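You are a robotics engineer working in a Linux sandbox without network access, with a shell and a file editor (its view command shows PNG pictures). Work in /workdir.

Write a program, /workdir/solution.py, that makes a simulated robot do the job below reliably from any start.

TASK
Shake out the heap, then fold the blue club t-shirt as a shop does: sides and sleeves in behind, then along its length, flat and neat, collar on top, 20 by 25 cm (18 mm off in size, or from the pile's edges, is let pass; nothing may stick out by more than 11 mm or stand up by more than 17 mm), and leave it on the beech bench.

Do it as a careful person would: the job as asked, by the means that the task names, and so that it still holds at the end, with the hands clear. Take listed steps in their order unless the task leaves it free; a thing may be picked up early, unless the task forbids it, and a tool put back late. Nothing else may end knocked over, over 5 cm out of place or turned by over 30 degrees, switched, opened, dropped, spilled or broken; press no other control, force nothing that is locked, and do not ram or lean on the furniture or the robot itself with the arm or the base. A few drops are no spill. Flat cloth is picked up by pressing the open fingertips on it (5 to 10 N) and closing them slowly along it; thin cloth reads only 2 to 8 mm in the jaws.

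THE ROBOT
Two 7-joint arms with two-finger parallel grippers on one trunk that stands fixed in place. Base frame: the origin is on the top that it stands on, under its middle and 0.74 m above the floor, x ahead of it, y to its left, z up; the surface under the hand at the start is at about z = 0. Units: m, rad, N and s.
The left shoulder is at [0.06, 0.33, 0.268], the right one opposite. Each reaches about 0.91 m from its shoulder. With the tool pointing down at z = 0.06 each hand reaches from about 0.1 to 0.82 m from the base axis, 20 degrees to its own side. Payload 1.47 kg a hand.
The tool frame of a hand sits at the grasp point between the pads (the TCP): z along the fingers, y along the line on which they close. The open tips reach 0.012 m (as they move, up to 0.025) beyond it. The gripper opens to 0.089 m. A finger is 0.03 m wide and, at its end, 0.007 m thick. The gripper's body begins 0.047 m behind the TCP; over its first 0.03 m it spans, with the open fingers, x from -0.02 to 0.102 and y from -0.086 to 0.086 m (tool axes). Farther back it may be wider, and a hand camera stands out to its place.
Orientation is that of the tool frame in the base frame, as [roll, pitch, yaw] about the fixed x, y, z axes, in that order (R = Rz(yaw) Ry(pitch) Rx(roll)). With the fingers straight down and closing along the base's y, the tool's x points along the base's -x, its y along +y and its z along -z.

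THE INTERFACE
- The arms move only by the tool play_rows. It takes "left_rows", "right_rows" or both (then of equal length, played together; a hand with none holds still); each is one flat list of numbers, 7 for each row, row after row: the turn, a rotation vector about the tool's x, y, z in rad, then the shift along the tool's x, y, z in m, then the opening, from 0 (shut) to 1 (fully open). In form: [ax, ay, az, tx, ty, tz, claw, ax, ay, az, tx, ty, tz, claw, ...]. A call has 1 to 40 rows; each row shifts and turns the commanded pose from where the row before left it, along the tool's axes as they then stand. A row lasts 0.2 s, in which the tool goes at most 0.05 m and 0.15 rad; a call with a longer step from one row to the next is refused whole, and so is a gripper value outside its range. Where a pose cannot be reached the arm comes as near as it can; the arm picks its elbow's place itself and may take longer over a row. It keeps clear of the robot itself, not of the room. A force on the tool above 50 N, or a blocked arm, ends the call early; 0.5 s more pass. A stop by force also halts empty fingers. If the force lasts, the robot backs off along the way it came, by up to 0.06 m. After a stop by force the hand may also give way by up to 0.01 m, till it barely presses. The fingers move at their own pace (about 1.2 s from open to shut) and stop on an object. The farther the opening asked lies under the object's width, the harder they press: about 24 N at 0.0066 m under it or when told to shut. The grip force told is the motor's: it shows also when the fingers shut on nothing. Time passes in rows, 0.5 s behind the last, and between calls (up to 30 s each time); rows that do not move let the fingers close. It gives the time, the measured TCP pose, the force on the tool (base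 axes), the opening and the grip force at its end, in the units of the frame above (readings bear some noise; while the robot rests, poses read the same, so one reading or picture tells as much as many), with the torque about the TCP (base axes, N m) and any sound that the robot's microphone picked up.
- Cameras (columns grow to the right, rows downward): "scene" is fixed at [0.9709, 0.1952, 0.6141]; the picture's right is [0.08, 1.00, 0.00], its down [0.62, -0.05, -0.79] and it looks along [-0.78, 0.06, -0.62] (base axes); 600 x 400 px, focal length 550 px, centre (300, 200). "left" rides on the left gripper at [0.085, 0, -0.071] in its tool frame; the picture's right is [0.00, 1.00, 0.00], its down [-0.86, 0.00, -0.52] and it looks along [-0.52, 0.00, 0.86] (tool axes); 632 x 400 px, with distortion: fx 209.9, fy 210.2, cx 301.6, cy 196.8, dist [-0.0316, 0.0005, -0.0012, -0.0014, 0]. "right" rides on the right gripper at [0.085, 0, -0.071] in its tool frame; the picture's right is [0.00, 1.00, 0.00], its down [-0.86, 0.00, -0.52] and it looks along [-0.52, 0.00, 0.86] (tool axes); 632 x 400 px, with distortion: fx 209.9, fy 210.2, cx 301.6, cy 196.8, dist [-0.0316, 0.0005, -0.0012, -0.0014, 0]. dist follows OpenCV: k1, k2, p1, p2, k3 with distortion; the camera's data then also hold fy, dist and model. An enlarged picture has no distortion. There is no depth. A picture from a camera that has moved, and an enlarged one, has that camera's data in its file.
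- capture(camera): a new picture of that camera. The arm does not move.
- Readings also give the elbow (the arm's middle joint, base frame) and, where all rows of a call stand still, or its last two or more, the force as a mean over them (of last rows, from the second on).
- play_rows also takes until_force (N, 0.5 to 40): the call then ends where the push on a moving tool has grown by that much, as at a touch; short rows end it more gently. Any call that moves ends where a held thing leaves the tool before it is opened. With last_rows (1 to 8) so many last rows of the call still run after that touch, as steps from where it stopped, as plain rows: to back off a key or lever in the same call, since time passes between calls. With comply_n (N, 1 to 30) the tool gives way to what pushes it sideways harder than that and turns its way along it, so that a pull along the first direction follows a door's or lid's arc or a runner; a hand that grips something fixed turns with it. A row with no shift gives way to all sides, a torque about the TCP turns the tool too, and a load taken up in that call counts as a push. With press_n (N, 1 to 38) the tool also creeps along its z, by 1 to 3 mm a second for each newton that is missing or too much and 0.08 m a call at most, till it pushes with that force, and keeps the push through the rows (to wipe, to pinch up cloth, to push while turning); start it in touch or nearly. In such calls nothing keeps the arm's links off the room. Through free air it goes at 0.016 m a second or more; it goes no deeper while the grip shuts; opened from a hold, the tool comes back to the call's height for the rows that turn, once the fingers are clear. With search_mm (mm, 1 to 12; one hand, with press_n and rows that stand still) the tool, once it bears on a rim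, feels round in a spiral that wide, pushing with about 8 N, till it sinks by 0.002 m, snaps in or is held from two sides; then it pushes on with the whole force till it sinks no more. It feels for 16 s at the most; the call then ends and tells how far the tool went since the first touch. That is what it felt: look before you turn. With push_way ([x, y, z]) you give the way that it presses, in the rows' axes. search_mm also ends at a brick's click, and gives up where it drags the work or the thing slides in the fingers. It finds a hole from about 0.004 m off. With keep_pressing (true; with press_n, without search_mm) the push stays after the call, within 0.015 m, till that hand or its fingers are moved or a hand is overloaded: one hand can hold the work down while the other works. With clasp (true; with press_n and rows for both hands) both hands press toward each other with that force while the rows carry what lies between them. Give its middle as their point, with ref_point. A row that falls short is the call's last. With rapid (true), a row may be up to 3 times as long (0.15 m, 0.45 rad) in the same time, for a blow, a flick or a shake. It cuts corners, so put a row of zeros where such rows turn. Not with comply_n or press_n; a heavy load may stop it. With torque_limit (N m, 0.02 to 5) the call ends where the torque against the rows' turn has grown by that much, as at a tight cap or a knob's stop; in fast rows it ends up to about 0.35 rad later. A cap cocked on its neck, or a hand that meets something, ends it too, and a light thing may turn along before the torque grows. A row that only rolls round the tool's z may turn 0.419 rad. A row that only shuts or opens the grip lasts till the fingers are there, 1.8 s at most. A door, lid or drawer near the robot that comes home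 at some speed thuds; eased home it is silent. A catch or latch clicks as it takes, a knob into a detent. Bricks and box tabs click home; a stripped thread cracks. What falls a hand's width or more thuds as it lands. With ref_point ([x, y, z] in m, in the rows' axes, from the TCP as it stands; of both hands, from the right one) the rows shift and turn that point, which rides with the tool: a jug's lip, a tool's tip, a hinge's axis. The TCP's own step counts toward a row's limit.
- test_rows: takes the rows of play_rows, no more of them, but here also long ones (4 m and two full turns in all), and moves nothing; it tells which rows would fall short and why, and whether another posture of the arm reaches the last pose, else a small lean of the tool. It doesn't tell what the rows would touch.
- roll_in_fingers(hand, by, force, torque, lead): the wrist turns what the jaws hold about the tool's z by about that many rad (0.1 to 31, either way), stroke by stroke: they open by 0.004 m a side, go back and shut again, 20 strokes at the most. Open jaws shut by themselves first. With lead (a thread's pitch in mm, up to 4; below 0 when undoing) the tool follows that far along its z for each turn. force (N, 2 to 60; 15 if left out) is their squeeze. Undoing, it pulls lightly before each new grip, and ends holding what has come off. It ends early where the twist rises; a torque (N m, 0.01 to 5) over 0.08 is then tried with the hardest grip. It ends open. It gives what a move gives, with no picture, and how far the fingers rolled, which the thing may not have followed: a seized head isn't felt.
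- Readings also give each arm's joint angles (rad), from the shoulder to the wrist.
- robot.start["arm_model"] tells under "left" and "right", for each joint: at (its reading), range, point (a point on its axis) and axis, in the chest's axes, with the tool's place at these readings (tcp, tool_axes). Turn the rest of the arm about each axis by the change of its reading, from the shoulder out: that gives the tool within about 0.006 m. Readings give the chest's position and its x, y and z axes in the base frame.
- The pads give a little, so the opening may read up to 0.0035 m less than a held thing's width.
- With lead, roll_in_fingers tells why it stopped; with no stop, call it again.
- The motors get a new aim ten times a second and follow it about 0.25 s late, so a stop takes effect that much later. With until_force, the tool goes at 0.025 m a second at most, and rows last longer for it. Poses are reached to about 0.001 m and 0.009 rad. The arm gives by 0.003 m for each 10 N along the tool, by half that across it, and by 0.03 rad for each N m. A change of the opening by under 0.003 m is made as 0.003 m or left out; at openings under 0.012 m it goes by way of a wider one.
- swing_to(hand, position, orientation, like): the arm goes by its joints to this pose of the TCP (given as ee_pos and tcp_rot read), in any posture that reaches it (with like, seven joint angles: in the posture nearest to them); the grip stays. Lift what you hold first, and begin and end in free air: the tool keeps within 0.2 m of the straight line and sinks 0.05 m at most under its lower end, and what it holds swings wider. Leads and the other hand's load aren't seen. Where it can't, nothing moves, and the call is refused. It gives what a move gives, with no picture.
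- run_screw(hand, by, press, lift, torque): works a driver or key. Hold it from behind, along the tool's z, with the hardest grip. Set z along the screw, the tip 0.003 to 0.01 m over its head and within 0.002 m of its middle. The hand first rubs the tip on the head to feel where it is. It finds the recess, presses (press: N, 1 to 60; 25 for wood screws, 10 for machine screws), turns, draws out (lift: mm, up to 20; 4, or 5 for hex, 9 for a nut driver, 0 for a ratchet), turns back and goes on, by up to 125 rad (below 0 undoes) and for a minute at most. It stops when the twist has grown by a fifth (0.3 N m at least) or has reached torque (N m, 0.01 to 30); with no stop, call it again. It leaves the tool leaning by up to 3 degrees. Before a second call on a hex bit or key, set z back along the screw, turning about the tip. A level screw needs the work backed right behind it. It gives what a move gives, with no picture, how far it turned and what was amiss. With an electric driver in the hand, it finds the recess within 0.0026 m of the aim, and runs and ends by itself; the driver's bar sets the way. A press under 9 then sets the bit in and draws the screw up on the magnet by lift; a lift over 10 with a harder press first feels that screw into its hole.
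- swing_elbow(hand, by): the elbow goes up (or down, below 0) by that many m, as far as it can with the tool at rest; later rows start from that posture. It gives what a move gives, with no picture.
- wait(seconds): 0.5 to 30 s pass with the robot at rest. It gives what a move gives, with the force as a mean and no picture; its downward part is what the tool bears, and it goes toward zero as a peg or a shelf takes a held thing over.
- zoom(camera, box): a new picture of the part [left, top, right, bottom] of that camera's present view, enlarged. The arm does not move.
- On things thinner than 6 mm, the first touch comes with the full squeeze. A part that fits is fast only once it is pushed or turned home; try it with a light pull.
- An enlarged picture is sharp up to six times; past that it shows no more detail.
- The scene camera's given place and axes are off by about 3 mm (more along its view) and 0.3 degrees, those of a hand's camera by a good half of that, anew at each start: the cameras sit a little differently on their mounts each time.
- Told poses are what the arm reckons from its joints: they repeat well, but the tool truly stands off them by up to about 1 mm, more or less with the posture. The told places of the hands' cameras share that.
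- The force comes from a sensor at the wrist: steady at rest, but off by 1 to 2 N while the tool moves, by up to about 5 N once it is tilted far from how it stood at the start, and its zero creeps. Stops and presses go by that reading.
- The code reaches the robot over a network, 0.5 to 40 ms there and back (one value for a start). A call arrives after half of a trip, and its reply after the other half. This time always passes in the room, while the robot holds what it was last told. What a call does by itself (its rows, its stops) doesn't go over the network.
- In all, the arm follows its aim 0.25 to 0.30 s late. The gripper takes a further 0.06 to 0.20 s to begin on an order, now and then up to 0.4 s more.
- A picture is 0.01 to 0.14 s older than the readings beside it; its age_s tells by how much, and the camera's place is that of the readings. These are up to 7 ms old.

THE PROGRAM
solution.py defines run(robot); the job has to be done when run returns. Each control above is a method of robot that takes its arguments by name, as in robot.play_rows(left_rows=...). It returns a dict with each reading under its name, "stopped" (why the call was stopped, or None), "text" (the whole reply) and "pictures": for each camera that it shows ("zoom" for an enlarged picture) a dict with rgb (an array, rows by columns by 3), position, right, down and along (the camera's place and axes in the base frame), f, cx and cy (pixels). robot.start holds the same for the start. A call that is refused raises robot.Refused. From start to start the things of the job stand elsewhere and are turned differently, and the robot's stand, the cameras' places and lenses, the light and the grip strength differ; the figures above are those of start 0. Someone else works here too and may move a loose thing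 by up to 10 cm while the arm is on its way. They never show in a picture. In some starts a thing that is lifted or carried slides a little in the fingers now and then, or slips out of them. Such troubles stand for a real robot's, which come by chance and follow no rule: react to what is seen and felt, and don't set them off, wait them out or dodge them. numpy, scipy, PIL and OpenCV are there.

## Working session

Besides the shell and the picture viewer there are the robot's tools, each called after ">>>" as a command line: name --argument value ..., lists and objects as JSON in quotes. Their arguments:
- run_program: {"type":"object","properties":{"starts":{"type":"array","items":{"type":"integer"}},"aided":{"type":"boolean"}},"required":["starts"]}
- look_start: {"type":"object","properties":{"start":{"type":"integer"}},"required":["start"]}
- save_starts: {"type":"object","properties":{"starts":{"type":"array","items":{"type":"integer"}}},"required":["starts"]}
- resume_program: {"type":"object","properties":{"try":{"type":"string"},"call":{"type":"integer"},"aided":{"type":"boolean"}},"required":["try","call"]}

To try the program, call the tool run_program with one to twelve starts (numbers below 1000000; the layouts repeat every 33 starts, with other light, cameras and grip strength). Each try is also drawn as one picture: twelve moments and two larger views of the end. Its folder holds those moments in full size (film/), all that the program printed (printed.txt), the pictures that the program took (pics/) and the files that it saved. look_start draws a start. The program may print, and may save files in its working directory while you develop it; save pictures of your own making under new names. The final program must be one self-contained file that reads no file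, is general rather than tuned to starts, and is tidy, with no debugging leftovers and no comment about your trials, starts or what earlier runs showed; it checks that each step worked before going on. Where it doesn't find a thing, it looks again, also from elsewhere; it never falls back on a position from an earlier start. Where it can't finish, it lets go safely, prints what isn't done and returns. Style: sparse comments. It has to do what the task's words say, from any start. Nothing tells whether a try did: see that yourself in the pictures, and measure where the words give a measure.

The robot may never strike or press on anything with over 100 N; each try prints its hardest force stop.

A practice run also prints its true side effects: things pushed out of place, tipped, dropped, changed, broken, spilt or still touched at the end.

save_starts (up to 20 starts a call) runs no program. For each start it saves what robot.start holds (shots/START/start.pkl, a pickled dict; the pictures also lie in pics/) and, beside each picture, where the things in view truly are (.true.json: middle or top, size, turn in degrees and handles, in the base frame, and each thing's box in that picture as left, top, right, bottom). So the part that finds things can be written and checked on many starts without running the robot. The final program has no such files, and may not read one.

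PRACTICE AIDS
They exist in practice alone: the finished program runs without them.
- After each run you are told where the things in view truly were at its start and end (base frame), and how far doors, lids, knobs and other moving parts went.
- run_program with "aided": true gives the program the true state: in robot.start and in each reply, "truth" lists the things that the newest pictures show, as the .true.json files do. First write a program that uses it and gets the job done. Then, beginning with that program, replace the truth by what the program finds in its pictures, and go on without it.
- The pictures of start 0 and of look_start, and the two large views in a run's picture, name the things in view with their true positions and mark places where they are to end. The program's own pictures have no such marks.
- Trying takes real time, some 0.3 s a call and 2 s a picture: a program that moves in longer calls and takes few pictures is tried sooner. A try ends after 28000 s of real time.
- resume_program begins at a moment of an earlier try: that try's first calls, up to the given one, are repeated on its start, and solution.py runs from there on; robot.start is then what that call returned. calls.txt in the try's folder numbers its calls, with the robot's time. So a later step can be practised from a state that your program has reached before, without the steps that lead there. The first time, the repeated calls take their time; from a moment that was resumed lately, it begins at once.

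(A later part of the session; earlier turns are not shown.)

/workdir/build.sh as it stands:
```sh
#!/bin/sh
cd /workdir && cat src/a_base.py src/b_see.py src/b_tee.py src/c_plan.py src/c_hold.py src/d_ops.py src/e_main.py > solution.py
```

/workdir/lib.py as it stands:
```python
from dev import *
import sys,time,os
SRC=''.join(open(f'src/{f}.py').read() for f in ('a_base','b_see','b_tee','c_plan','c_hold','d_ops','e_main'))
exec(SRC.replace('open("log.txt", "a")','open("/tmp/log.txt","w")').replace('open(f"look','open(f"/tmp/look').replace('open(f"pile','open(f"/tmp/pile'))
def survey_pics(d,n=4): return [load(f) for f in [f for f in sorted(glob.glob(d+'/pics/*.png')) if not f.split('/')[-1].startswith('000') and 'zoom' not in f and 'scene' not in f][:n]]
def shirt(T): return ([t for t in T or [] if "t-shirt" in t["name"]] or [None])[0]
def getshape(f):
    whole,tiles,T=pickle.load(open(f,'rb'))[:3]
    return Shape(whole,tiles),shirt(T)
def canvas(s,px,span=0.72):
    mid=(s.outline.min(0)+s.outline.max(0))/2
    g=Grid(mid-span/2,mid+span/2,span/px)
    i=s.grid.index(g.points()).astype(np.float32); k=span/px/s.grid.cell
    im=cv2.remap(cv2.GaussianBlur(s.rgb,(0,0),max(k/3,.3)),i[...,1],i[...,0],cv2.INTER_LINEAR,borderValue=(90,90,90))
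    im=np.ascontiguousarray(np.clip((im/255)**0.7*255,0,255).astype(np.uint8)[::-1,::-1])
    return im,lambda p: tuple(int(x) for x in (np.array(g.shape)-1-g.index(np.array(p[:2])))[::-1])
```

```bash
cd /workdir && ./build.sh && timeout 550 python t_mock.py 25:8/1 21/1; grep -E "PAT|no pat|GOOD|BAD|TROUBLE|PILE" /tmp/log.txt | tail -12 | cut -c1-300; python - <<'EOF'
import ast;ast.parse(open('/workdir/solution.py').read())
EOF
tail -20 solution.py
```

```text
014_start25:8 1 True ['cone', 'blind', 'side', 'first', 'second', 'half', 'pat', 'pat', 'pat'] 239 48
014_start21 1 True ['cone', 'blind', 'side', 'first', 'second', 'half', 'pat', 'pat', 'pat'] 250 46
[46] PILE size [0.195, 0.242] proud [0.001, 0.0, 0.0, 0.0] filled 1.004 collar [0.0, 0.017] height 0.004 0.003
[46] PAT left [[0.447, -0.145], [0.419, -0.157], [0.391, -0.17], [0.362, -0.183], [0.334, -0.195], [0.306, -0.208], [0.36, 0.009], [0.223, -0.024], [0.252, -0.011], [0.28, 0.002], [0.308, 0.014], [0.337, 0.027], [0.365, 0.039]]
[48] PILE size [0.195, 0.242] proud [0.001, 0.0, 0.0, 0.0] filled 1.004 collar [0.0, 0.016] height 0.004 0.003
[48] BAD 0.915
[90] PILE size [0.195, 0.242] proud [0.0, 0.0, 0.0, 0.0] filled 1.003 collar [0.0, 0.017] height 0.004 0.003
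[90] PAT left [[0.371, 0.275], [0.402, 0.278], [0.433, 0.281], [0.464, 0.283], [0.495, 0.286], [0.526, 0.289], [0.426, 0.122], [0.39, 0.1], [0.544, 0.088], [0.513, 0.085], [0.482, 0.082], [0.451, 0.08], [0.42, 0.077], [0.389, 0.074]]
[91] PILE size [0.195, 0.242] proud [0.0, 0.0, 0.0, 0.0] filled 1.004 collar [0.0, 0.017] height 0.004 0.003
[91] PAT left [[0.39, 0.099]]
[92] PILE size [0.195, 0.242] proud [0.0, 0.0, 0.0, 0.0] filled 1.004 collar [0.0, 0.017] height 0.004 0.003
[92] PAT left [[0.371, 0.275], [0.402, 0.278], [0.433, 0.281], [0.464, 0.283], [0.495, 0.286], [0.526, 0.289], [0.391, 0.102], [0.544, 0.088], [0.513, 0.085], [0.482, 0.082], [0.451, 0.08], [0.42, 0.077], [0.389, 0.074]]
[94] PILE size [0.195, 0.242] proud [0.0, 0.0, 0.0, 0.0] filled 1.004 collar [0.0, 0.017] height 0.004 0.003
[94] BAD 0.933
                self.act(shape)
            except self.mishaps as mishap:
                note("TROUBLE", str(mishap), "" if isinstance(mishap, Trouble) else traceback.format_exc())  # dev
                self.recover()
        return False


LIMIT = 7000  # dev
def run(robot):
    folder = Folder(robot)
    try:
        if not folder.work():
            print("Not done: the shirt is not folded neatly.")
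        if not folder.restore_tub():
            print("Not done: the tub is not back in its place.")
    except (Stuck, *folder.mishaps) as reason:
        note("STUCK", traceback.format_exc())  # dev
        print(f"Not done: {reason}.")
        folder.recover()
    folder.rest()
```

```bash
cd /workdir && mkdir -p old/src_030 && cp src/*.py old/src_030/
```

```text
(no output)
```

>>> run_program --starts '[99,108,112,119,100,104,114,128,101,105,118,124]' --aided true

```text
start 99: the program ran to its end; ended at 839 s after 486 calls; force stops 0; side effects: none; picture: runs/030_start99/film.png
truly, at the start (base frame, m): beech bench top [0.248, 0.235, 0.0], turned -90.0 degrees; blue club t-shirt middle [0.516, 0.24, 0.032], its own corners (two of the hem, then the upper outer ends) [[0.579, 0.253, 0.002], [0.505, 0.238, 0.001], [0.408, 0.292, 0.001], [0.54, 0.32, 0.001]], the middle of its top edge [0.433, 0.324, 0.003], 18% lying open; shirt tub middle [0.375, -0.159, 0.043], turned -25.0 degrees; landing pad middle [0.293, 0.663, 0.024], its own corners [[0.285, 0.669, 0.001], [0.367, 0.575, 0.01], [0.304, 0.612, 0.09], [0.189, 0.777, 0.001]], 19% lying open
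truly, at the end (base frame, m): beech bench top [0.248, 0.235, 0.0], turned -90.0 degrees; blue club t-shirt middle [0.426, 0.047, 0.011], its own corners (two of the hem, then the upper outer ends) [[0.458, 0.175, 0.01], [0.53, 0.139, 0.007], [0.38, 0.085, 0.017], [0.434, 0.017, 0.01]], the middle of its top edge [0.481, 0.14, 0.006], 28% lying open; shirt tub middle [0.376, -0.179, 0.043], turned -26.0 degrees; landing pad middle [0.293, 0.663, 0.024], its own corners [[0.285, 0.669, 0.001], [0.367, 0.575, 0.01], [0.304, 0.612, 0.09], [0.189, 0.777, 0.001]], 19% lying open

start 108: the program ran to its end; ended at 1097 s after 650 calls; force stops 0; side effects: none; picture: runs/030_start108/film.png
truly, at the start (base frame, m): beech bench top [0.248, 0.235, 0.0], turned -90.0 degrees; blue club t-shirt middle [0.496, 0.238, 0.03], its own corners (two of the hem, then the upper outer ends) [[0.453, 0.171, 0.002], [0.52, 0.22, 0.005], [0.574, 0.201, 0.001], [0.395, 0.213, 0.001]], the middle of its top edge [0.549, 0.324, 0.009], 17% lying open; landing pad middle [0.293, 0.663, 0.024], its own corners [[0.285, 0.669, 0.001], [0.367, 0.575, 0.01], [0.304, 0.612, 0.09], [0.189, 0.777, 0.001]], 19% lying open; shirt tub middle [0.331, -0.162, 0.043], turned -26.0 degrees
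truly, at the end (base frame, m): beech bench top [0.248, 0.235, 0.0], turned -90.0 degrees; blue club t-shirt middle [0.373, 0.133, 0.011], its own corners (two of the hem, then the upper outer ends) [[0.394, 0.261, 0.005], [0.421, 0.228, 0.009], [0.363, 0.145, 0.008], [0.422, 0.138, 0.013]], the middle of its top edge [0.414, 0.244, 0.008], 27% lying open; shirt tub middle [0.327, -0.166, 0.043], turned -26.0 degrees; landing pad middle [0.293, 0.663, 0.024], its own corners [[0.285, 0.669, 0.001], [0.367, 0.575, 0.01], [0.304, 0.612, 0.09], [0.189, 0.777, 0.001]], 19% lying open
Not done: the shirt is not folded neatly.

start 112: the program ran to its end; ended at 541 s after 313 calls; force stops 0; side effects: none; picture: runs/030_start112/film.png
truly, at the start (base frame, m): beech bench top [0.248, 0.235, 0.0], turned -90.0 degrees; blue club t-shirt middle [0.498, 0.238, 0.03], its own corners (two of the hem, then the upper outer ends) [[0.466, 0.164, 0.002], [0.524, 0.224, 0.005], [0.58, 0.214, 0.001], [0.402, 0.196, 0.001]], the middle of its top edge [0.535, 0.332, 0.009], 18% lying open; landing pad middle [0.293, 0.663, 0.024], its own corners [[0.285, 0.669, 0.001], [0.367, 0.575, 0.01], [0.304, 0.612, 0.09], [0.189, 0.777, 0.001]], 19% lying open; shirt tub middle [0.297, -0.211, 0.043], turned 8.0 degrees
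truly, at the end (base frame, m): beech bench top [0.248, 0.235, 0.0], turned -90.0 degrees; blue club t-shirt middle [0.449, 0.042, 0.01], its own corners (two of the hem, then the upper outer ends) [[0.44, 0.177, 0.017], [0.511, 0.163, 0.008], [0.404, 0.071, 0.014], [0.45, 0.052, 0.005]], the middle of its top edge [0.467, 0.153, 0.006], 28% lying open; shirt tub middle [0.296, -0.211, 0.043], turned 6.0 degrees; landing pad middle [0.293, 0.663, 0.024], its own corners [[0.285, 0.669, 0.001], [0.367, 0.575, 0.01], [0.304, 0.612, 0.09], [0.189, 0.777, 0.001]], 19% lying open

start 119: the program ran to its end; ended at 1187 s after 690 calls; force stops 0; side effects: none; picture: runs/030_start119/film.png
truly, at the start (base frame, m): beech bench top [0.248, 0.235, 0.0], turned -90.0 degrees; blue club t-shirt middle [0.495, 0.251, 0.03], its own corners (two of the hem, then the upper outer ends) [[0.489, 0.331, 0.002], [0.465, 0.251, 0.005], [0.411, 0.234, 0.001], [0.561, 0.333, 0.001]], the middle of its top edge [0.505, 0.151, 0.009], 18% lying open; landing pad middle [0.293, 0.663, 0.024], its own corners [[0.285, 0.669, 0.001], [0.367, 0.575, 0.01], [0.304, 0.612, 0.09], [0.189, 0.777, 0.001]], 19% lying open; shirt tub middle [0.379, -0.221, 0.043], turned -22.0 degrees
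truly, at the end (base frame, m): beech bench top [0.248, 0.235, 0.0], turned -90.0 degrees; blue club t-shirt middle [0.453, -0.022, 0.011], its own corners (two of the hem, then the upper outer ends) [[0.314, -0.035, 0.008], [0.343, 0.053, 0.018], [0.512, 0.024, 0.012], [0.442, 0.023, 0.016]], the middle of its top edge [0.354, 0.02, 0.006], 29% lying open; shirt tub middle [0.369, -0.24, 0.043], turned -20.0 degrees; landing pad middle [0.293, 0.663, 0.024], its own corners [[0.285, 0.669, 0.001], [0.367, 0.575, 0.01], [0.304, 0.612, 0.09], [0.189, 0.777, 0.001]], 19% lying open
Not done: the shirt is not folded neatly.

start 100: the program ran to its end; ended at 1195 s after 683 calls; force stops 0; side effects: none; picture: runs/030_start100/film.png
truly, at the start (base frame, m): beech bench top [0.352, -0.135, 0.0], turned 90.0 degrees; blue club t-shirt middle [0.108, -0.142, 0.03], its own corners (two of the hem, then the upper outer ends) [[0.186, -0.125, 0.002], [0.105, -0.111, 0.005], [0.08, -0.06, 0.001], [0.197, -0.197, 0.001]], the middle of its top edge [0.009, -0.164, 0.009], 17% lying open; landing pad middle [0.308, -0.563, 0.024], its own corners [[0.316, -0.569, 0.001], [0.233, -0.475, 0.01], [0.296, -0.512, 0.09], [0.411, -0.677, 0.001]], 19% lying open
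truly, at the end (base frame, m): beech bench top [0.352, -0.135, 0.0], turned 90.0 degrees; blue club t-shirt middle [0.418, 0.031, 0.01], its own corners (two of the hem, then the upper outer ends) [[0.292, -0.016, 0.011], [0.282, 0.066, 0.008], [0.41, -0.02, 0.014], [0.425, 0.045, 0.01]], the middle of its top edge [0.309, 0.022, 0.007], 28% lying open; shirt tub middle [0.368, 0.315, 0.043], turned -163.0 degrees; landing pad middle [0.308, -0.563, 0.024], its own corners [[0.316, -0.569, 0.001], [0.233, -0.475, 0.01], [0.296, -0.512, 0.09], [0.411, -0.677, 0.001]], 19% lying open

start 104: the program ran to its end; ended at 579 s after 324 calls; force stops 0; side effects: none; picture: runs/030_start104/film.png
truly, at the start (base frame, m): beech bench top [0.352, -0.135, 0.0], turned 90.0 degrees; blue club t-shirt middle [0.121, -0.145, 0.032], its own corners (two of the hem, then the upper outer ends) [[0.177, -0.113, 0.002], [0.111, -0.15, 0.001], [0.002, -0.127, 0.001], [0.12, -0.061, 0.001]], the middle of its top edge [0.016, -0.089, 0.003], 18% lying open; landing pad middle [0.308, -0.563, 0.024], its own corners [[0.316, -0.569, 0.001], [0.233, -0.475, 0.01], [0.296, -0.512, 0.09], [0.411, -0.677, 0.001]], 19% lying open
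truly, at the end (base frame, m): beech bench top [0.352, -0.135, 0.0], turned 90.0 degrees; blue club t-shirt middle [0.464, 0.05, 0.011], its own corners (two of the hem, then the upper outer ends) [[0.341, 0.027, 0.009], [0.336, 0.098, 0.007], [0.444, 0.004, 0.026], [0.451, 0.046, 0.005]], the middle of its top edge [0.357, 0.045, 0.016], 27% lying open; shirt tub middle [0.324, 0.354, 0.043], turned -175.0 degrees; landing pad middle [0.308, -0.563, 0.024], its own corners [[0.316, -0.569, 0.001], [0.233, -0.475, 0.01], [0.296, -0.512, 0.09], [0.411, -0.677, 0.001]], 19% lying open

start 114: the program ran to its end; ended at 1334 s after 790 calls; force stops 0; side effects: none; picture: runs/030_start114/film.png
truly, at the start (base frame, m): beech bench top [0.352, -0.135, 0.0], turned 90.0 degrees; blue club t-shirt middle [0.087, -0.157, 0.032], its own corners (two of the hem, then the upper outer ends) [[0.062, -0.216, 0.002], [0.092, -0.147, 0.001], [0.192, -0.098, 0.001], [0.14, -0.222, 0.001]], the middle of its top edge [0.204, -0.137, 0.003], 18% lying open; landing pad middle [0.307, -0.563, 0.024], its own corners [[0.316, -0.569, 0.001], [0.233, -0.475, 0.01], [0.296, -0.512, 0.09], [0.411, -0.677, 0.001]], 19% lying open
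truly, at the end (base frame, m): beech bench top [0.352, -0.135, 0.0], turned 90.0 degrees; blue club t-shirt middle [0.394, -0.007, 0.011], its own corners (two of the hem, then the upper outer ends) [[0.275, -0.065, 0.008], [0.256, 0.009, 0.01], [0.384, -0.05, 0.022], [0.403, -0.051, 0.008]], the middle of its top edge [0.289, -0.041, 0.006], 28% lying open; landing pad middle [0.307, -0.563, 0.024], its own corners [[0.316, -0.569, 0.001], [0.233, -0.475, 0.01], [0.296, -0.512, 0.09], [0.411, -0.677, 0.001]], 19% lying open; shirt tub middle [0.314, 0.258, 0.043], turned 157.0 degrees
Not done: the shirt is not folded neatly.

start 128: the program ran to its end; ended at 955 s after 563 calls; force stops 0; side effects: none; picture: runs/030_start128/film.png
truly, at the start (base frame, m): beech bench top [0.352, -0.135, 0.0], turned 90.0 degrees; blue club t-shirt middle [0.121, -0.147, 0.032], its own corners (two of the hem, then the upper outer ends) [[0.181, -0.124, 0.002], [0.11, -0.151, 0.001], [0.006, -0.113, 0.001], [0.131, -0.064, 0.001]], the middle of its top edge [0.025, -0.077, 0.003], 18% lying open; landing pad middle [0.308, -0.563, 0.024], its own corners [[0.316, -0.569, 0.001], [0.233, -0.475, 0.01], [0.296, -0.512, 0.09], [0.411, -0.677, 0.001]], 19% lying open; shirt tub middle [0.427, 0.195, 0.043], turned 174.0 degrees
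truly, at the end (base frame, m): beech bench top [0.352, -0.135, 0.0], turned 90.0 degrees; blue club t-shirt middle [0.448, 0.011, 0.011], its own corners (two of the hem, then the upper outer ends) [[0.323, 0.007, 0.014], [0.326, 0.065, 0.01], [0.418, -0.031, 0.018], [0.474, 0.029, 0.005]], the middle of its top edge [0.338, 0.014, 0.009], 28% lying open; landing pad middle [0.308, -0.563, 0.024], its own corners [[0.316, -0.569, 0.001], [0.233, -0.475, 0.01], [0.296, -0.512, 0.09], [0.411, -0.677, 0.001]], 19% lying open; shirt tub middle [0.429, 0.24, 0.043], turned 176.0 degrees

start 101: the program ran to its end; ended at 1075 s after 658 calls; force stops 0; side effects: none; picture: runs/030_start101/film.png
truly, at the start (base frame, m): beech bench top [0.009, -0.153, 0.0], turned -45.0 degrees; blue club t-shirt middle [0.197, 0.035, 0.032], its own corners (two of the hem, then the upper outer ends) [[0.245, 0.079, 0.002], [0.189, 0.028, 0.001], [0.078, 0.024, 0.001], [0.176, 0.116, 0.001]], the middle of its top edge [0.082, 0.065, 0.003], 18% lying open
truly, at the end (base frame, m): beech bench top [0.009, -0.153, 0.0], turned -45.0 degrees; blue club t-shirt middle [0.468, -0.168, 0.018], its own corners (two of the hem, then the upper outer ends) [[0.475, -0.208, 0.015], [0.382, -0.238, 0.013], [0.426, -0.158, 0.005], [0.555, -0.277, 0.005]], the middle of its top edge [0.545, -0.234, 0.027], 26% lying open; shirt tub middle [0.217, -0.515, 0.043], turned 64.0 degrees
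Not done: the shirt is not folded neatly.

start 105: the program ran to its end; ended at 497 s after 284 calls; force stops 0; side effects: none; picture: runs/030_start105/film.png
truly, at the start (base frame, m): blue club t-shirt middle [0.19, 0.015, 0.032], its own corners (two of the hem, then the upper outer ends) [[0.248, -0.013, 0.002], [0.18, 0.02, 0.001], [0.136, 0.122, 0.001], [0.258, 0.065, 0.001]], the middle of its top edge [0.175, 0.133, 0.003], 18% lying open
truly, at the end (base frame, m): beech bench top [0.009, -0.153, 0.0], turned -45.0 degrees; blue club t-shirt middle [0.343, -0.068, 0.011], its own corners (two of the hem, then the upper outer ends) [[0.438, -0.168, 0.012], [0.382, -0.191, 0.008], [0.367, -0.021, 0.01], [0.32, -0.098, 0.014]], the middle of its top edge [0.387, -0.167, 0.007], 27% lying open; shirt tub middle [0.288, -0.549, 0.043], turned 52.0 degrees

start 118: the program ran to its end; ended at 690 s after 388 calls; force stops 0; side effects: none; picture: runs/030_start118/film.png
truly, at the start (base frame, m): beech bench top [0.009, -0.153, 0.0], turned -45.0 degrees; blue club t-shirt middle [0.184, 0.035, 0.03], its own corners (two of the hem, then the upper outer ends) [[0.257, 0.068, 0.002], [0.174, 0.064, 0.005], [0.139, 0.109, 0.001], [0.283, 0.0, 0.001]], the middle of its top edge [0.092, -0.008, 0.009], 18% lying open
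truly, at the end (base frame, m): beech bench top [0.009, -0.153, 0.0], turned -45.0 degrees; blue club t-shirt middle [0.365, -0.08, 0.01], its own corners (two of the hem, then the upper outer ends) [[0.46, -0.174, 0.008], [0.404, -0.205, 0.019], [0.383, -0.058, 0.014], [0.334, -0.122, 0.017]], the middle of its top edge [0.401, -0.184, 0.009], 27% lying open; shirt tub middle [0.358, -0.46, 0.043], turned 64.0 degrees

start 124: the program ran to its end; ended at 487 s after 293 calls; force stops 0; side effects: none; picture: runs/030_start124/film.png
truly, at the start (base frame, m): beech bench top [0.009, -0.153, 0.0], turned -45.0 degrees; blue club t-shirt middle [0.18, 0.037, 0.03], its own corners (two of the hem, then the upper outer ends) [[0.22, 0.107, 0.002], [0.155, 0.055, 0.005], [0.101, 0.07, 0.001], [0.28, 0.068, 0.001]], the middle of its top edge [0.132, -0.051, 0.009], 17% lying open
truly, at the end (base frame, m): beech bench top [0.009, -0.153, 0.0], turned -45.0 degrees; blue club t-shirt middle [0.354, -0.088, 0.01], its own corners (two of the hem, then the upper outer ends) [[0.445, -0.18, 0.008], [0.379, -0.211, 0.014], [0.398, -0.081, 0.008], [0.321, -0.137, 0.014]], the middle of its top edge [0.404, -0.188, 0.006], 28% lying open; shirt tub middle [0.32, -0.421, 0.043], turned 33.0 degrees
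```

```bash
cd /workdir; for d in runs/030_start*; do echo $d $(grep -E "DID|TROUBLE|GOOD|BAD|STUCK" $d/log.txt | awk '{print ($2=="DID")?$3:($2=="TROUBLE")?$2:$2 $3 $1}' | tr '\n' ' '); done; cat t_neck.py; python t_neck.py 030
```

```text
runs/030_start100 cone blind blind side side first side first second half BAD0.916[3783] cone TROUBLE cone TROUBLE blind blind side first second side first second half GOOD0.731[6708]
runs/030_start101 cone cone cone cone blind side side first side first second half BAD0.922[4201] cone cone cone blind cone blind side side first second half BAD8.13[6257]
runs/030_start104 cone cone cone cone blind side first side first second half GOOD0.824[4117]
runs/030_start105 cone blind blind side first second half GOOD0.817[3047]
runs/030_start108 cone blind blind side side first second side first second side first second half BAD2.514[4160] cone cone cone blind side side first second half BAD1.051[6340]
runs/030_start112 cone blind side side first second half GOOD0.8[3035]
runs/030_start114 cone blind blind side first second side first second half BAD0.941[3643] cone cone cone blind side blind blind cone blind TROUBLE blind side side first second half BAD1.118[7435]
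runs/030_start118 cone cone blind side cone blind side side first second half GOOD0.767[4164]
runs/030_start119 cone blind side blind blind side blind side first side first second half BAD0.934[4402] cone cone cone blind side first side first second half BAD1.255[6689]
runs/030_start124 cone blind side side first second half GOOD0.828[2892]
runs/030_start128 cone blind side first second half BAD0.964[2720] cone cone cone blind side side first second half GOOD0.671[5405]
runs/030_start99 cone cone blind side first second half BAD0.99[2744] cone blind side first second half GOOD0.823[4685]
from lib import *
for f in sorted(glob.glob('runs/%s_*/pile*.pkl'%sys.argv[1])):
    whole,pair,up,T=pickle.load(open(f,'rb')); t=shirt(T); s=Shape(whole,pair,.012); b=Pile(s,up)
    A=np.array([b.right,b.up]).T; o=lambda p:((np.array(p)[...,:2]-b.middle)@A)
    c=o(t['corners']); n=o(t['neck']); h=o(t['own_corners'][:2]); top=c[c[:,1]>0,1]; bot=c[c[:,1]<0,1]
    print(f[5:].replace('start','').replace('.pkl',''),'size',b.size.round(3),'true top',(top-b.size[1]/2).round(3),'bot',(bot+b.size[1]/2).round(3),'sides',(np.sort(c[:,0])-np.array([-1,-1,1,1])*b.size[0]/2).round(3),'neck',(n-[0,b.size[1]/2]).round(3),'hem',(h[:,1]-b.size[1]/2).round(3),'collar',b.collar.round(3),'z',t['top_z'])
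030_100/pile01 size [0.203 0.23 ] true top [-0.004 -0.004] bot [0.002 0.002] sides [-0.003  0.009 -0.001  0.005] neck [-0.009 -0.017] hem [-0.005 -0.001] collar [0.005 0.003] z 0.04
030_100/pile02 size [0.204 0.234] true top [-0.003 -0.003] bot [0.    0.001] sides [-0.002  0.011 -0.003  0.004] neck [-0.01  -0.018] hem [-0.005  0.001] collar [ 0.005 -0.   ] z 0.031
030_100/pile03 size [0.205 0.235] true top [-0.004 -0.002] bot [-0.     0.001] sides [-0.003  0.011 -0.003  0.005] neck [-0.011 -0.018] hem [-0.005  0.   ] collar [ 0.004 -0.   ] z 0.03
030_100/pile04 size [0.204 0.237] true top [-0.005 -0.001] bot [0.    0.002] sides [-0.003  0.01  -0.003  0.007] neck [-0.012 -0.02 ] hem [-0.005 -0.001] collar [ 0.003 -0.003] z 0.028
030_100/pile05 size [0.198 0.234] true top [0.003 0.001] bot [0.007 0.004] sides [-0.002  0.006 -0.001  0.001] neck [ 0.003 -0.017] hem [-0.002  0.001] collar [ 0.009 -0.006] z 0.042
030_100/pile06 size [0.199 0.238] true top [0.004 0.001] bot [0.006 0.002] sides [ 0.001  0.007 -0.001 -0.   ] neck [ 0.001 -0.019] hem [-0.001  0.003] collar [ 0.009 -0.007] z 0.031
030_100/pile07 size [0.201 0.238] true top [0.004 0.001] bot [0.006 0.003] sides [ 0.002  0.007 -0.002 -0.   ] neck [ 0.   -0.02] hem [-0.001  0.002] collar [ 0.009 -0.007] z 0.029
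030_100/pile08 size [0.2  0.24] true top [0.004 0.002] bot [0.004 0.004] sides [ 0.001  0.007 -0.002 -0.001] neck [-0.001 -0.021] hem [-0.001  0.002] collar [ 0.008 -0.01 ] z 0.029
030_101/pile01 size [0.197 0.23 ] true top [0.005 0.005] bot [ 0.011 -0.   ] sides [-0.001  0.004 -0.007 -0.002] neck [ 0.012 -0.009] hem [ 0.003 -0.007] collar [ 0.003 -0.005] z 0.044
030_101/pile02 size [0.198 0.235] true top [0.004 0.005] bot [0.013 0.001] sides [-0.002  0.003 -0.01  -0.003] neck [ 0.014 -0.009] hem [ 0.002 -0.008] collar [ 0.002 -0.007] z 0.032
030_101/pile03 size [0.199 0.234] true top [0.002 0.005] bot [0.013 0.002] sides [-0.001  0.003 -0.01  -0.004] neck [ 0.013 -0.009] hem [ 0.003 -0.008] collar [ 0.002 -0.007] z 0.03
030_101/pile04 size [0.198 0.237] true top [0.    0.005] bot [0.012 0.003] sides [-0.001  0.004 -0.011 -0.002] neck [ 0.015 -0.009] hem [ 0.001 -0.009] collar [ 0.002 -0.01 ] z 0.03
030_101/pile05 size [0.198 0.236] true top [0.001 0.005] bot [0.013 0.002] sides [-0.002  0.004 -0.011 -0.002] neck [ 0.015 -0.009] hem [ 0.001 -0.009] collar [ 0.002 -0.005] z 0.03
030_101/pile06 size [0.29  0.159] true top [-0.034  0.089] bot [0.007 0.022] sides [-0.007  0.077 -0.009  0.014] neck [-0.058  0.039] hem [-0.013 -0.023] collar [-0.036  0.126] z 0.053
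030_104/pile01 size [0.199 0.237] true top [0.002 0.002] bot [0.011 0.009] sides [ 0.004  0.005 -0.006 -0.   ] neck [-0.009 -0.02 ] hem [-0.002 -0.003] collar [ 0.008 -0.006] z 0.044
030_104/pile02 size [0.201 0.241] true top [ 0.002 -0.   ] bot [0.01  0.007] sides [ 0.004  0.005 -0.007 -0.004] neck [-0.012 -0.021] hem [-0.004 -0.002] collar [ 0.007 -0.01 ] z 0.037
030_104/pile03 size [0.202 0.241] true top [0.002 0.   ] bot [0.01  0.007] sides [ 0.004  0.006 -0.007 -0.004] neck [-0.012 -0.023] hem [-0.005 -0.003] collar [ 0.007 -0.01 ] z 0.036
030_104/pile04 size [0.202 0.243] true top [0.001 0.002] bot [0.011 0.009] sides [ 0.005  0.006 -0.006 -0.005] neck [-0.013 -0.023] hem [-0.007 -0.002] collar [ 0.007 -0.012] z 0.035
030_104/pile05 size [0.203 0.243] true top [0.    0.001] bot [0.009 0.008] sides [ 0.005  0.008 -0.006 -0.005] neck [-0.012 -0.023] hem [-0.008 -0.002] collar [ 0.008 -0.013] z 0.034
030_105/pile01 size [0.199 0.237] true top [-0.004 -0.001] bot [0.008 0.004] sides [ 0.005  0.006 -0.03  -0.003] neck [ 0.006 -0.02 ] hem [ 0.006 -0.003] collar [ 0.009 -0.015] z 0.039
030_105/pile02 size [0.2   0.239] true top [-0.005  0.001] bot [0.008 0.005] sides [-0.001  0.006 -0.029 -0.004] neck [ 0.005 -0.018] hem [ 0.006 -0.   ] collar [ 0.01  -0.008] z 0.033
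030_105/pile03 size [0.2   0.239] true top [-0.005  0.001] bot [0.007 0.004] sides [-0.     0.007 -0.028 -0.004] neck [ 0.006 -0.019] hem [ 0.005 -0.   ] collar [ 0.01  -0.013] z 0.028
030_105/pile04 size [0.2   0.239] true top [-0.006  0.002] bot [0.007 0.004] sides [-0.     0.006 -0.028 -0.004] neck [ 0.007 -0.018] hem [0.005 0.001] collar [ 0.01  -0.015] z 0.028
030_108/pile01 size [0.197 0.208] true top [-0.001  0.001] bot [ 0.003 -0.001] sides [-0.001  0.005 -0.011  0.001] neck [ 0.014 -0.03 ] hem [-0.001 -0.006] collar [-0.002  0.028] z 0.055
030_108/pile02 size [0.196 0.222] true top [-0.001  0.004] bot [0.003 0.007] sides [-0.     0.01  -0.003  0.001] neck [-0.001 -0.056] hem [ 0.006 -0.012] collar [0.002 0.012] z 0.067
030_108/pile03 size [0.196 0.235] true top [-0.011  0.001] bot [0.008 0.003] sides [-0.     0.009  0.001  0.001] neck [ 0.003 -0.007] hem [ 0.003 -0.019] collar [0.002 0.006] z 0.033
030_108/pile04 size [0.198 0.234] true top [-0.011  0.002] bot [0.012 0.002] sides [-0.002  0.009  0.     0.001] neck [ 0.004 -0.007] hem [ 0.002 -0.02 ] collar [0.001 0.007] z 0.034
030_108/pile05 size [0.198 0.234] true top [-0.011  0.002] bot [0.01 0.  ] sides [-0.001  0.008 -0.    -0.   ] neck [ 0.003 -0.007] hem [ 0.003 -0.019] collar [0.001 0.006] z 0.028
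030_112/pile01 size [0.199 0.234] true top [0.008 0.005] bot [0.009 0.008] sides [ 0.002  0.004 -0.008  0.001] neck [-0.006 -0.012] hem [0.001 0.004] collar [-0.001 -0.004] z 0.044
030_112/pile02 size [0.2   0.237] true top [0.007 0.006] bot [0.008 0.007] sides [ 0.003  0.003 -0.009  0.003] neck [-0.008 -0.012] hem [0.001 0.004] collar [ 0.001 -0.006] z 0.029
030_112/pile03 size [0.201 0.237] true top [0.007 0.006] bot [0.008 0.008] sides [ 0.004  0.004 -0.01   0.003] neck [-0.007 -0.012] hem [0.002 0.005] collar [ 0.001 -0.005] z 0.027
030_112/pile04 size [0.201 0.239] true top [0.006 0.007] bot [0.01  0.008] sides [ 0.004  0.005 -0.01   0.004] neck [-0.007 -0.014] hem [0.004 0.005] collar [ 0.002 -0.008] z 0.026
030_114/pile01 size [0.198 0.236] true top [0.001 0.004] bot [0.006 0.019] sides [ 0.006  0.007 -0.006  0.003] neck [-0.013 -0.016] hem [ 0.006 -0.006] collar [-0.006 -0.008] z 0.045
030_114/pile02 size [0.199 0.24 ] true top [0.    0.004] bot [0.005 0.018] sides [ 0.004  0.005 -0.007  0.006] neck [-0.014 -0.017] hem [ 0.003 -0.005] collar [-0.01 -0.01] z 0.036
030_114/pile03 size [0.2  0.24] true top [0.001 0.004] bot [0.007 0.017] sides [ 0.004  0.004 -0.008  0.006] neck [-0.014 -0.017] hem [ 0.003 -0.005] collar [-0.01  -0.009] z 0.034
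030_114/pile04 size [0.201 0.242] true top [-0.001  0.003] bot [0.006 0.019] sides [ 0.001  0.004 -0.009  0.006] neck [-0.016 -0.019] hem [ 0.002 -0.005] collar [-0.011 -0.012] z 0.034
030_114/pile05 size [0.201 0.243] true top [-0.001  0.004] bot [0.006 0.02 ] sides [ 0.002  0.005 -0.008  0.006] neck [-0.017 -0.02 ] hem [ 0.002 -0.005] collar [-0.011 -0.013] z 0.033
030_114/pile06 size [0.201 0.238] true top [0.001 0.004] bot [0.009 0.014] sides [ 0.     0.001 -0.003  0.001] neck [-0.006 -0.025] hem [ 0.    -0.001] collar [-0.005 -0.007] z 0.046
030_114/pile07 size [0.204 0.241] true top [0.    0.005] bot [0.009 0.016] sides [ 0.     0.005 -0.006  0.001] neck [-0.01  -0.019] hem [ 0.002 -0.   ] collar [-0.006 -0.01 ] z 0.039
030_114/pile08 size [0.206 0.24 ] true top [0.    0.005] bot [0.01  0.016] sides [ 0.     0.004 -0.006  0.   ] neck [-0.01  -0.019] hem [ 0.002 -0.   ] collar [-0.006 -0.009] z 0.037
030_114/pile09 size [0.206 0.242] true top [0.001 0.005] bot [0.01  0.017] sides [ 0.001  0.006 -0.005  0.001] neck [-0.01  -0.019] hem [0.002 0.   ] collar [-0.005 -0.011] z 0.037
030_114/pile10 size [0.206 0.242] true top [0.001 0.005] bot [0.01  0.016] sides [ 0.001  0.006 -0.005  0.   ] neck [-0.01  -0.019] hem [0.001 0.   ] collar [-0.005 -0.01 ] z 0.034
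030_118/pile01 size [0.196 0.239] true top [ 0.    -0.004] bot [ 0.008 -0.001] sides [-0.004  0.001 -0.003 -0.003] neck [ 0.023 -0.027] hem [ 0.002 -0.004] collar [ 0.007 -0.016] z 0.041
030_118/pile02 size [0.196 0.243] true top [ 0.003 -0.003] bot [0.01  0.001] sides [-0.003  0.002 -0.003 -0.001] neck [ 0.021 -0.024] hem [ 0.    -0.002] collar [ 0.009 -0.017] z 0.032
030_118/pile03 size [0.198 0.241] true top [ 0.003 -0.002] bot [0.006 0.002] sides [-0.003  0.004 -0.005 -0.002] neck [ 0.019 -0.023] hem [ 0.    -0.002] collar [ 0.008 -0.013] z 0.03
030_118/pile04 size [0.198 0.241] true top [ 0.003 -0.002] bot [0.012 0.003] sides [-0.003 -0.001 -0.006 -0.003] neck [ 0.021 -0.021] hem [-0.    -0.001] collar [ 0.008 -0.011] z 0.031
030_118/pile05 size [0.199 0.239] true top [ 0.004 -0.001] bot [0.012 0.003] sides [-0.003 -0.001 -0.007 -0.002] neck [ 0.021 -0.02 ] hem [-0. -0.] collar [ 0.009 -0.013] z 0.027
030_119/pile01 size [0.2   0.229] true top [0.003 0.002] bot [-0.    0.01] sides [-0.     0.004 -0.002  0.002] neck [-0.014 -0.008] hem [-0.004 -0.   ] collar [-0.001  0.005] z 0.038
030_119/pile02 size [0.199 0.234] true top [ 0.003 -0.   ] bot [0.    0.002] sides [ 0.001  0.003 -0.008  0.002] neck [-0.014 -0.009] hem [-0.002  0.001] collar [0.001 0.001] z 0.029
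030_119/pile03 size [0.199 0.235] true top [0.002 0.   ] bot [-0.     0.003] sides [ 0.001  0.002 -0.008  0.003] neck [-0.014 -0.01 ] hem [-0.003  0.   ] collar [ 0.001 -0.001] z 0.029
030_119/pile04 size [0.2   0.236] true top [ 0. -0.] bot [0.001 0.005] sides [ 0.     0.003 -0.007  0.006] neck [-0.014 -0.011] hem [-0.002 -0.   ] collar [ 0.002 -0.002] z 0.027
030_119/pile05 size [0.202 0.24 ] true top [0.003 0.002] bot [0.007 0.01 ] sides [-0.001  0.    -0.009 -0.002] neck [ 0.016 -0.032] hem [-0.002 -0.011] collar [ 0.001 -0.021] z 0.049
030_119/pile06 size [0.203 0.245] true top [0.004 0.002] bot [0.005 0.014] sides [-0.002 -0.001 -0.011 -0.003] neck [ 0.019 -0.03 ] hem [-0.003 -0.011] collar [-0.    -0.022] z 0.036
030_119/pile07 size [0.205 0.245] true top [0.004 0.002] bot [0.004 0.014] sides [ 0.001  0.001 -0.01  -0.002] neck [ 0.017 -0.029] hem [-0.004 -0.011] collar [-0.    -0.023] z 0.03
030_124/pile01 size [0.199 0.239] true top [ 0.001 -0.005] bot [0.017 0.011] sides [-0.006 -0.002 -0.002  0.001] neck [ 0.005 -0.043] hem [ 0.001 -0.007] collar [ 0.001 -0.004] z 0.047
030_124/pile02 size [0.199 0.24 ] true top [ 0.001 -0.004] bot [0.012 0.007] sides [-0.005  0.001 -0.002 -0.001] neck [ 0.008 -0.013] hem [ 0.001 -0.006] collar [ 0.    -0.012] z 0.029
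030_124/pile03 size [0.2   0.239] true top [ 0.001 -0.004] bot [0.011 0.006] sides [-0.005  0.001 -0.003 -0.001] neck [ 0.007 -0.013] hem [ 0.001 -0.005] collar [ 0.001 -0.008] z 0.026
030_124/pile04 size [0.2   0.238] true top [-0.    -0.003] bot [0.009 0.007] sides [-0.005  0.002 -0.001 -0.   ] neck [ 0.007 -0.012] hem [ 0.001 -0.005] collar [ 0.001 -0.012] z 0.027
030_128/pile01 size [0.206 0.232] true top [-0.007  0.003] bot [0.005 0.001] sides [-0.001  0.    -0.005  0.   ] neck [-0.017 -0.029] hem [ 0.003 -0.01 ] collar [-0.017  0.002] z 0.043
030_128/pile02 size [0.206 0.235] true top [-0.007  0.003] bot [0.011 0.001] sides [-0.002 -0.002 -0.001  0.   ] neck [-0.015 -0.023] hem [ 0.001 -0.009] collar [-0.018  0.002] z 0.032
030_128/pile03 size [0.208 0.235] true top [-0.008  0.003] bot [0.013 0.   ] sides [-0.001  0.001 -0.001  0.002] neck [-0.014 -0.022] hem [ 0.001 -0.01 ] collar [-0.017  0.003] z 0.03
030_128/pile04 size [0.209 0.238] true top [-0.01   0.002] bot [0.012 0.   ] sides [-0.     0.001 -0.001  0.001] neck [-0.014 -0.02 ] hem [-0.001 -0.011] collar [-0.017  0.   ] z 0.028
030_128/pile05 size [0.197 0.236] true top [ 0.003 -0.   ] bot [0.006 0.012] sides [0.    0.003 0.002 0.003] neck [-0.006 -0.015] hem [-0.    -0.002] collar [-0.006 -0.004] z 0.04
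030_128/pile06 size [0.197 0.24 ] true top [0.005 0.   ] bot [0.006 0.011] sides [0.    0.002 0.002 0.004] neck [-0.008 -0.015] hem [-0.004 -0.003] collar [-0.008 -0.009] z 0.031
030_128/pile07 size [0.197 0.24 ] true top [ 0.005 -0.   ] bot [0.005 0.012] sides [0.001 0.003 0.003 0.004] neck [-0.008 -0.016] hem [-0.004 -0.003] collar [-0.008 -0.011] z 0.03
030_128/pile08 size [0.198 0.242] true top [0.004 0.001] bot [0.004 0.012] sides [0.001 0.002 0.003 0.004] neck [-0.01  -0.018] hem [-0.004 -0.002] collar [-0.01  -0.012] z 0.029
030_99/pile01 size [0.198 0.232] true top [-0.011  0.005] bot [0.001 0.003] sides [ 0.003  0.011 -0.002  0.005] neck [-0.003 -0.014] hem [ 0.001 -0.021] collar [-0.002  0.001] z 0.043
030_99/pile02 size [0.199 0.234] true top [-0.01   0.005] bot [-0.001  0.005] sides [ 0.002  0.011 -0.002  0.006] neck [-0.004 -0.014] hem [ 0.002 -0.021] collar [-0.001  0.   ] z 0.033
030_99/pile03 size [0.2   0.234] true top [-0.01   0.005] bot [-0.001  0.004] sides [ 0.001  0.01  -0.003  0.006] neck [-0.003 -0.014] hem [ 0.002 -0.021] collar [-0.001 -0.   ] z 0.032
030_99/pile04 size [0.2   0.235] true top [-0.01   0.005] bot [0.    0.004] sides [ 0.001  0.011 -0.004  0.007] neck [-0.005 -0.014] hem [ 0.003 -0.021] collar [-0.002 -0.002] z 0.031
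030_99/pile05 size [0.194 0.233] true top [0.003 0.004] bot [0.008 0.005] sides [0.002 0.004 0.005 0.005] neck [ 0.007 -0.023] hem [-0.004 -0.003] collar [ 0.01  -0.009] z 0.04
030_99/pile06 size [0.195 0.238] true top [0.005 0.005] bot [0.007 0.008] sides [0.002 0.002 0.004 0.005] neck [ 0.007 -0.023] hem [-0.003 -0.003] collar [ 0.012 -0.012] z 0.031
030_99/pile07 size [0.195 0.239] true top [0.004 0.005] bot [0.008 0.008] sides [0.002 0.003 0.005 0.005] neck [ 0.006 -0.023] hem [-0.003 -0.003] collar [ 0.012 -0.012] z 0.03
030_99/pile08 size [0.195 0.238] true top [0.004 0.004] bot [0.006 0.007] sides [0.001 0.003 0.004 0.005] neck [ 0.006 -0.024] hem [-0.003 -0.003] collar [ 0.013 -0.013] z 0.029
```

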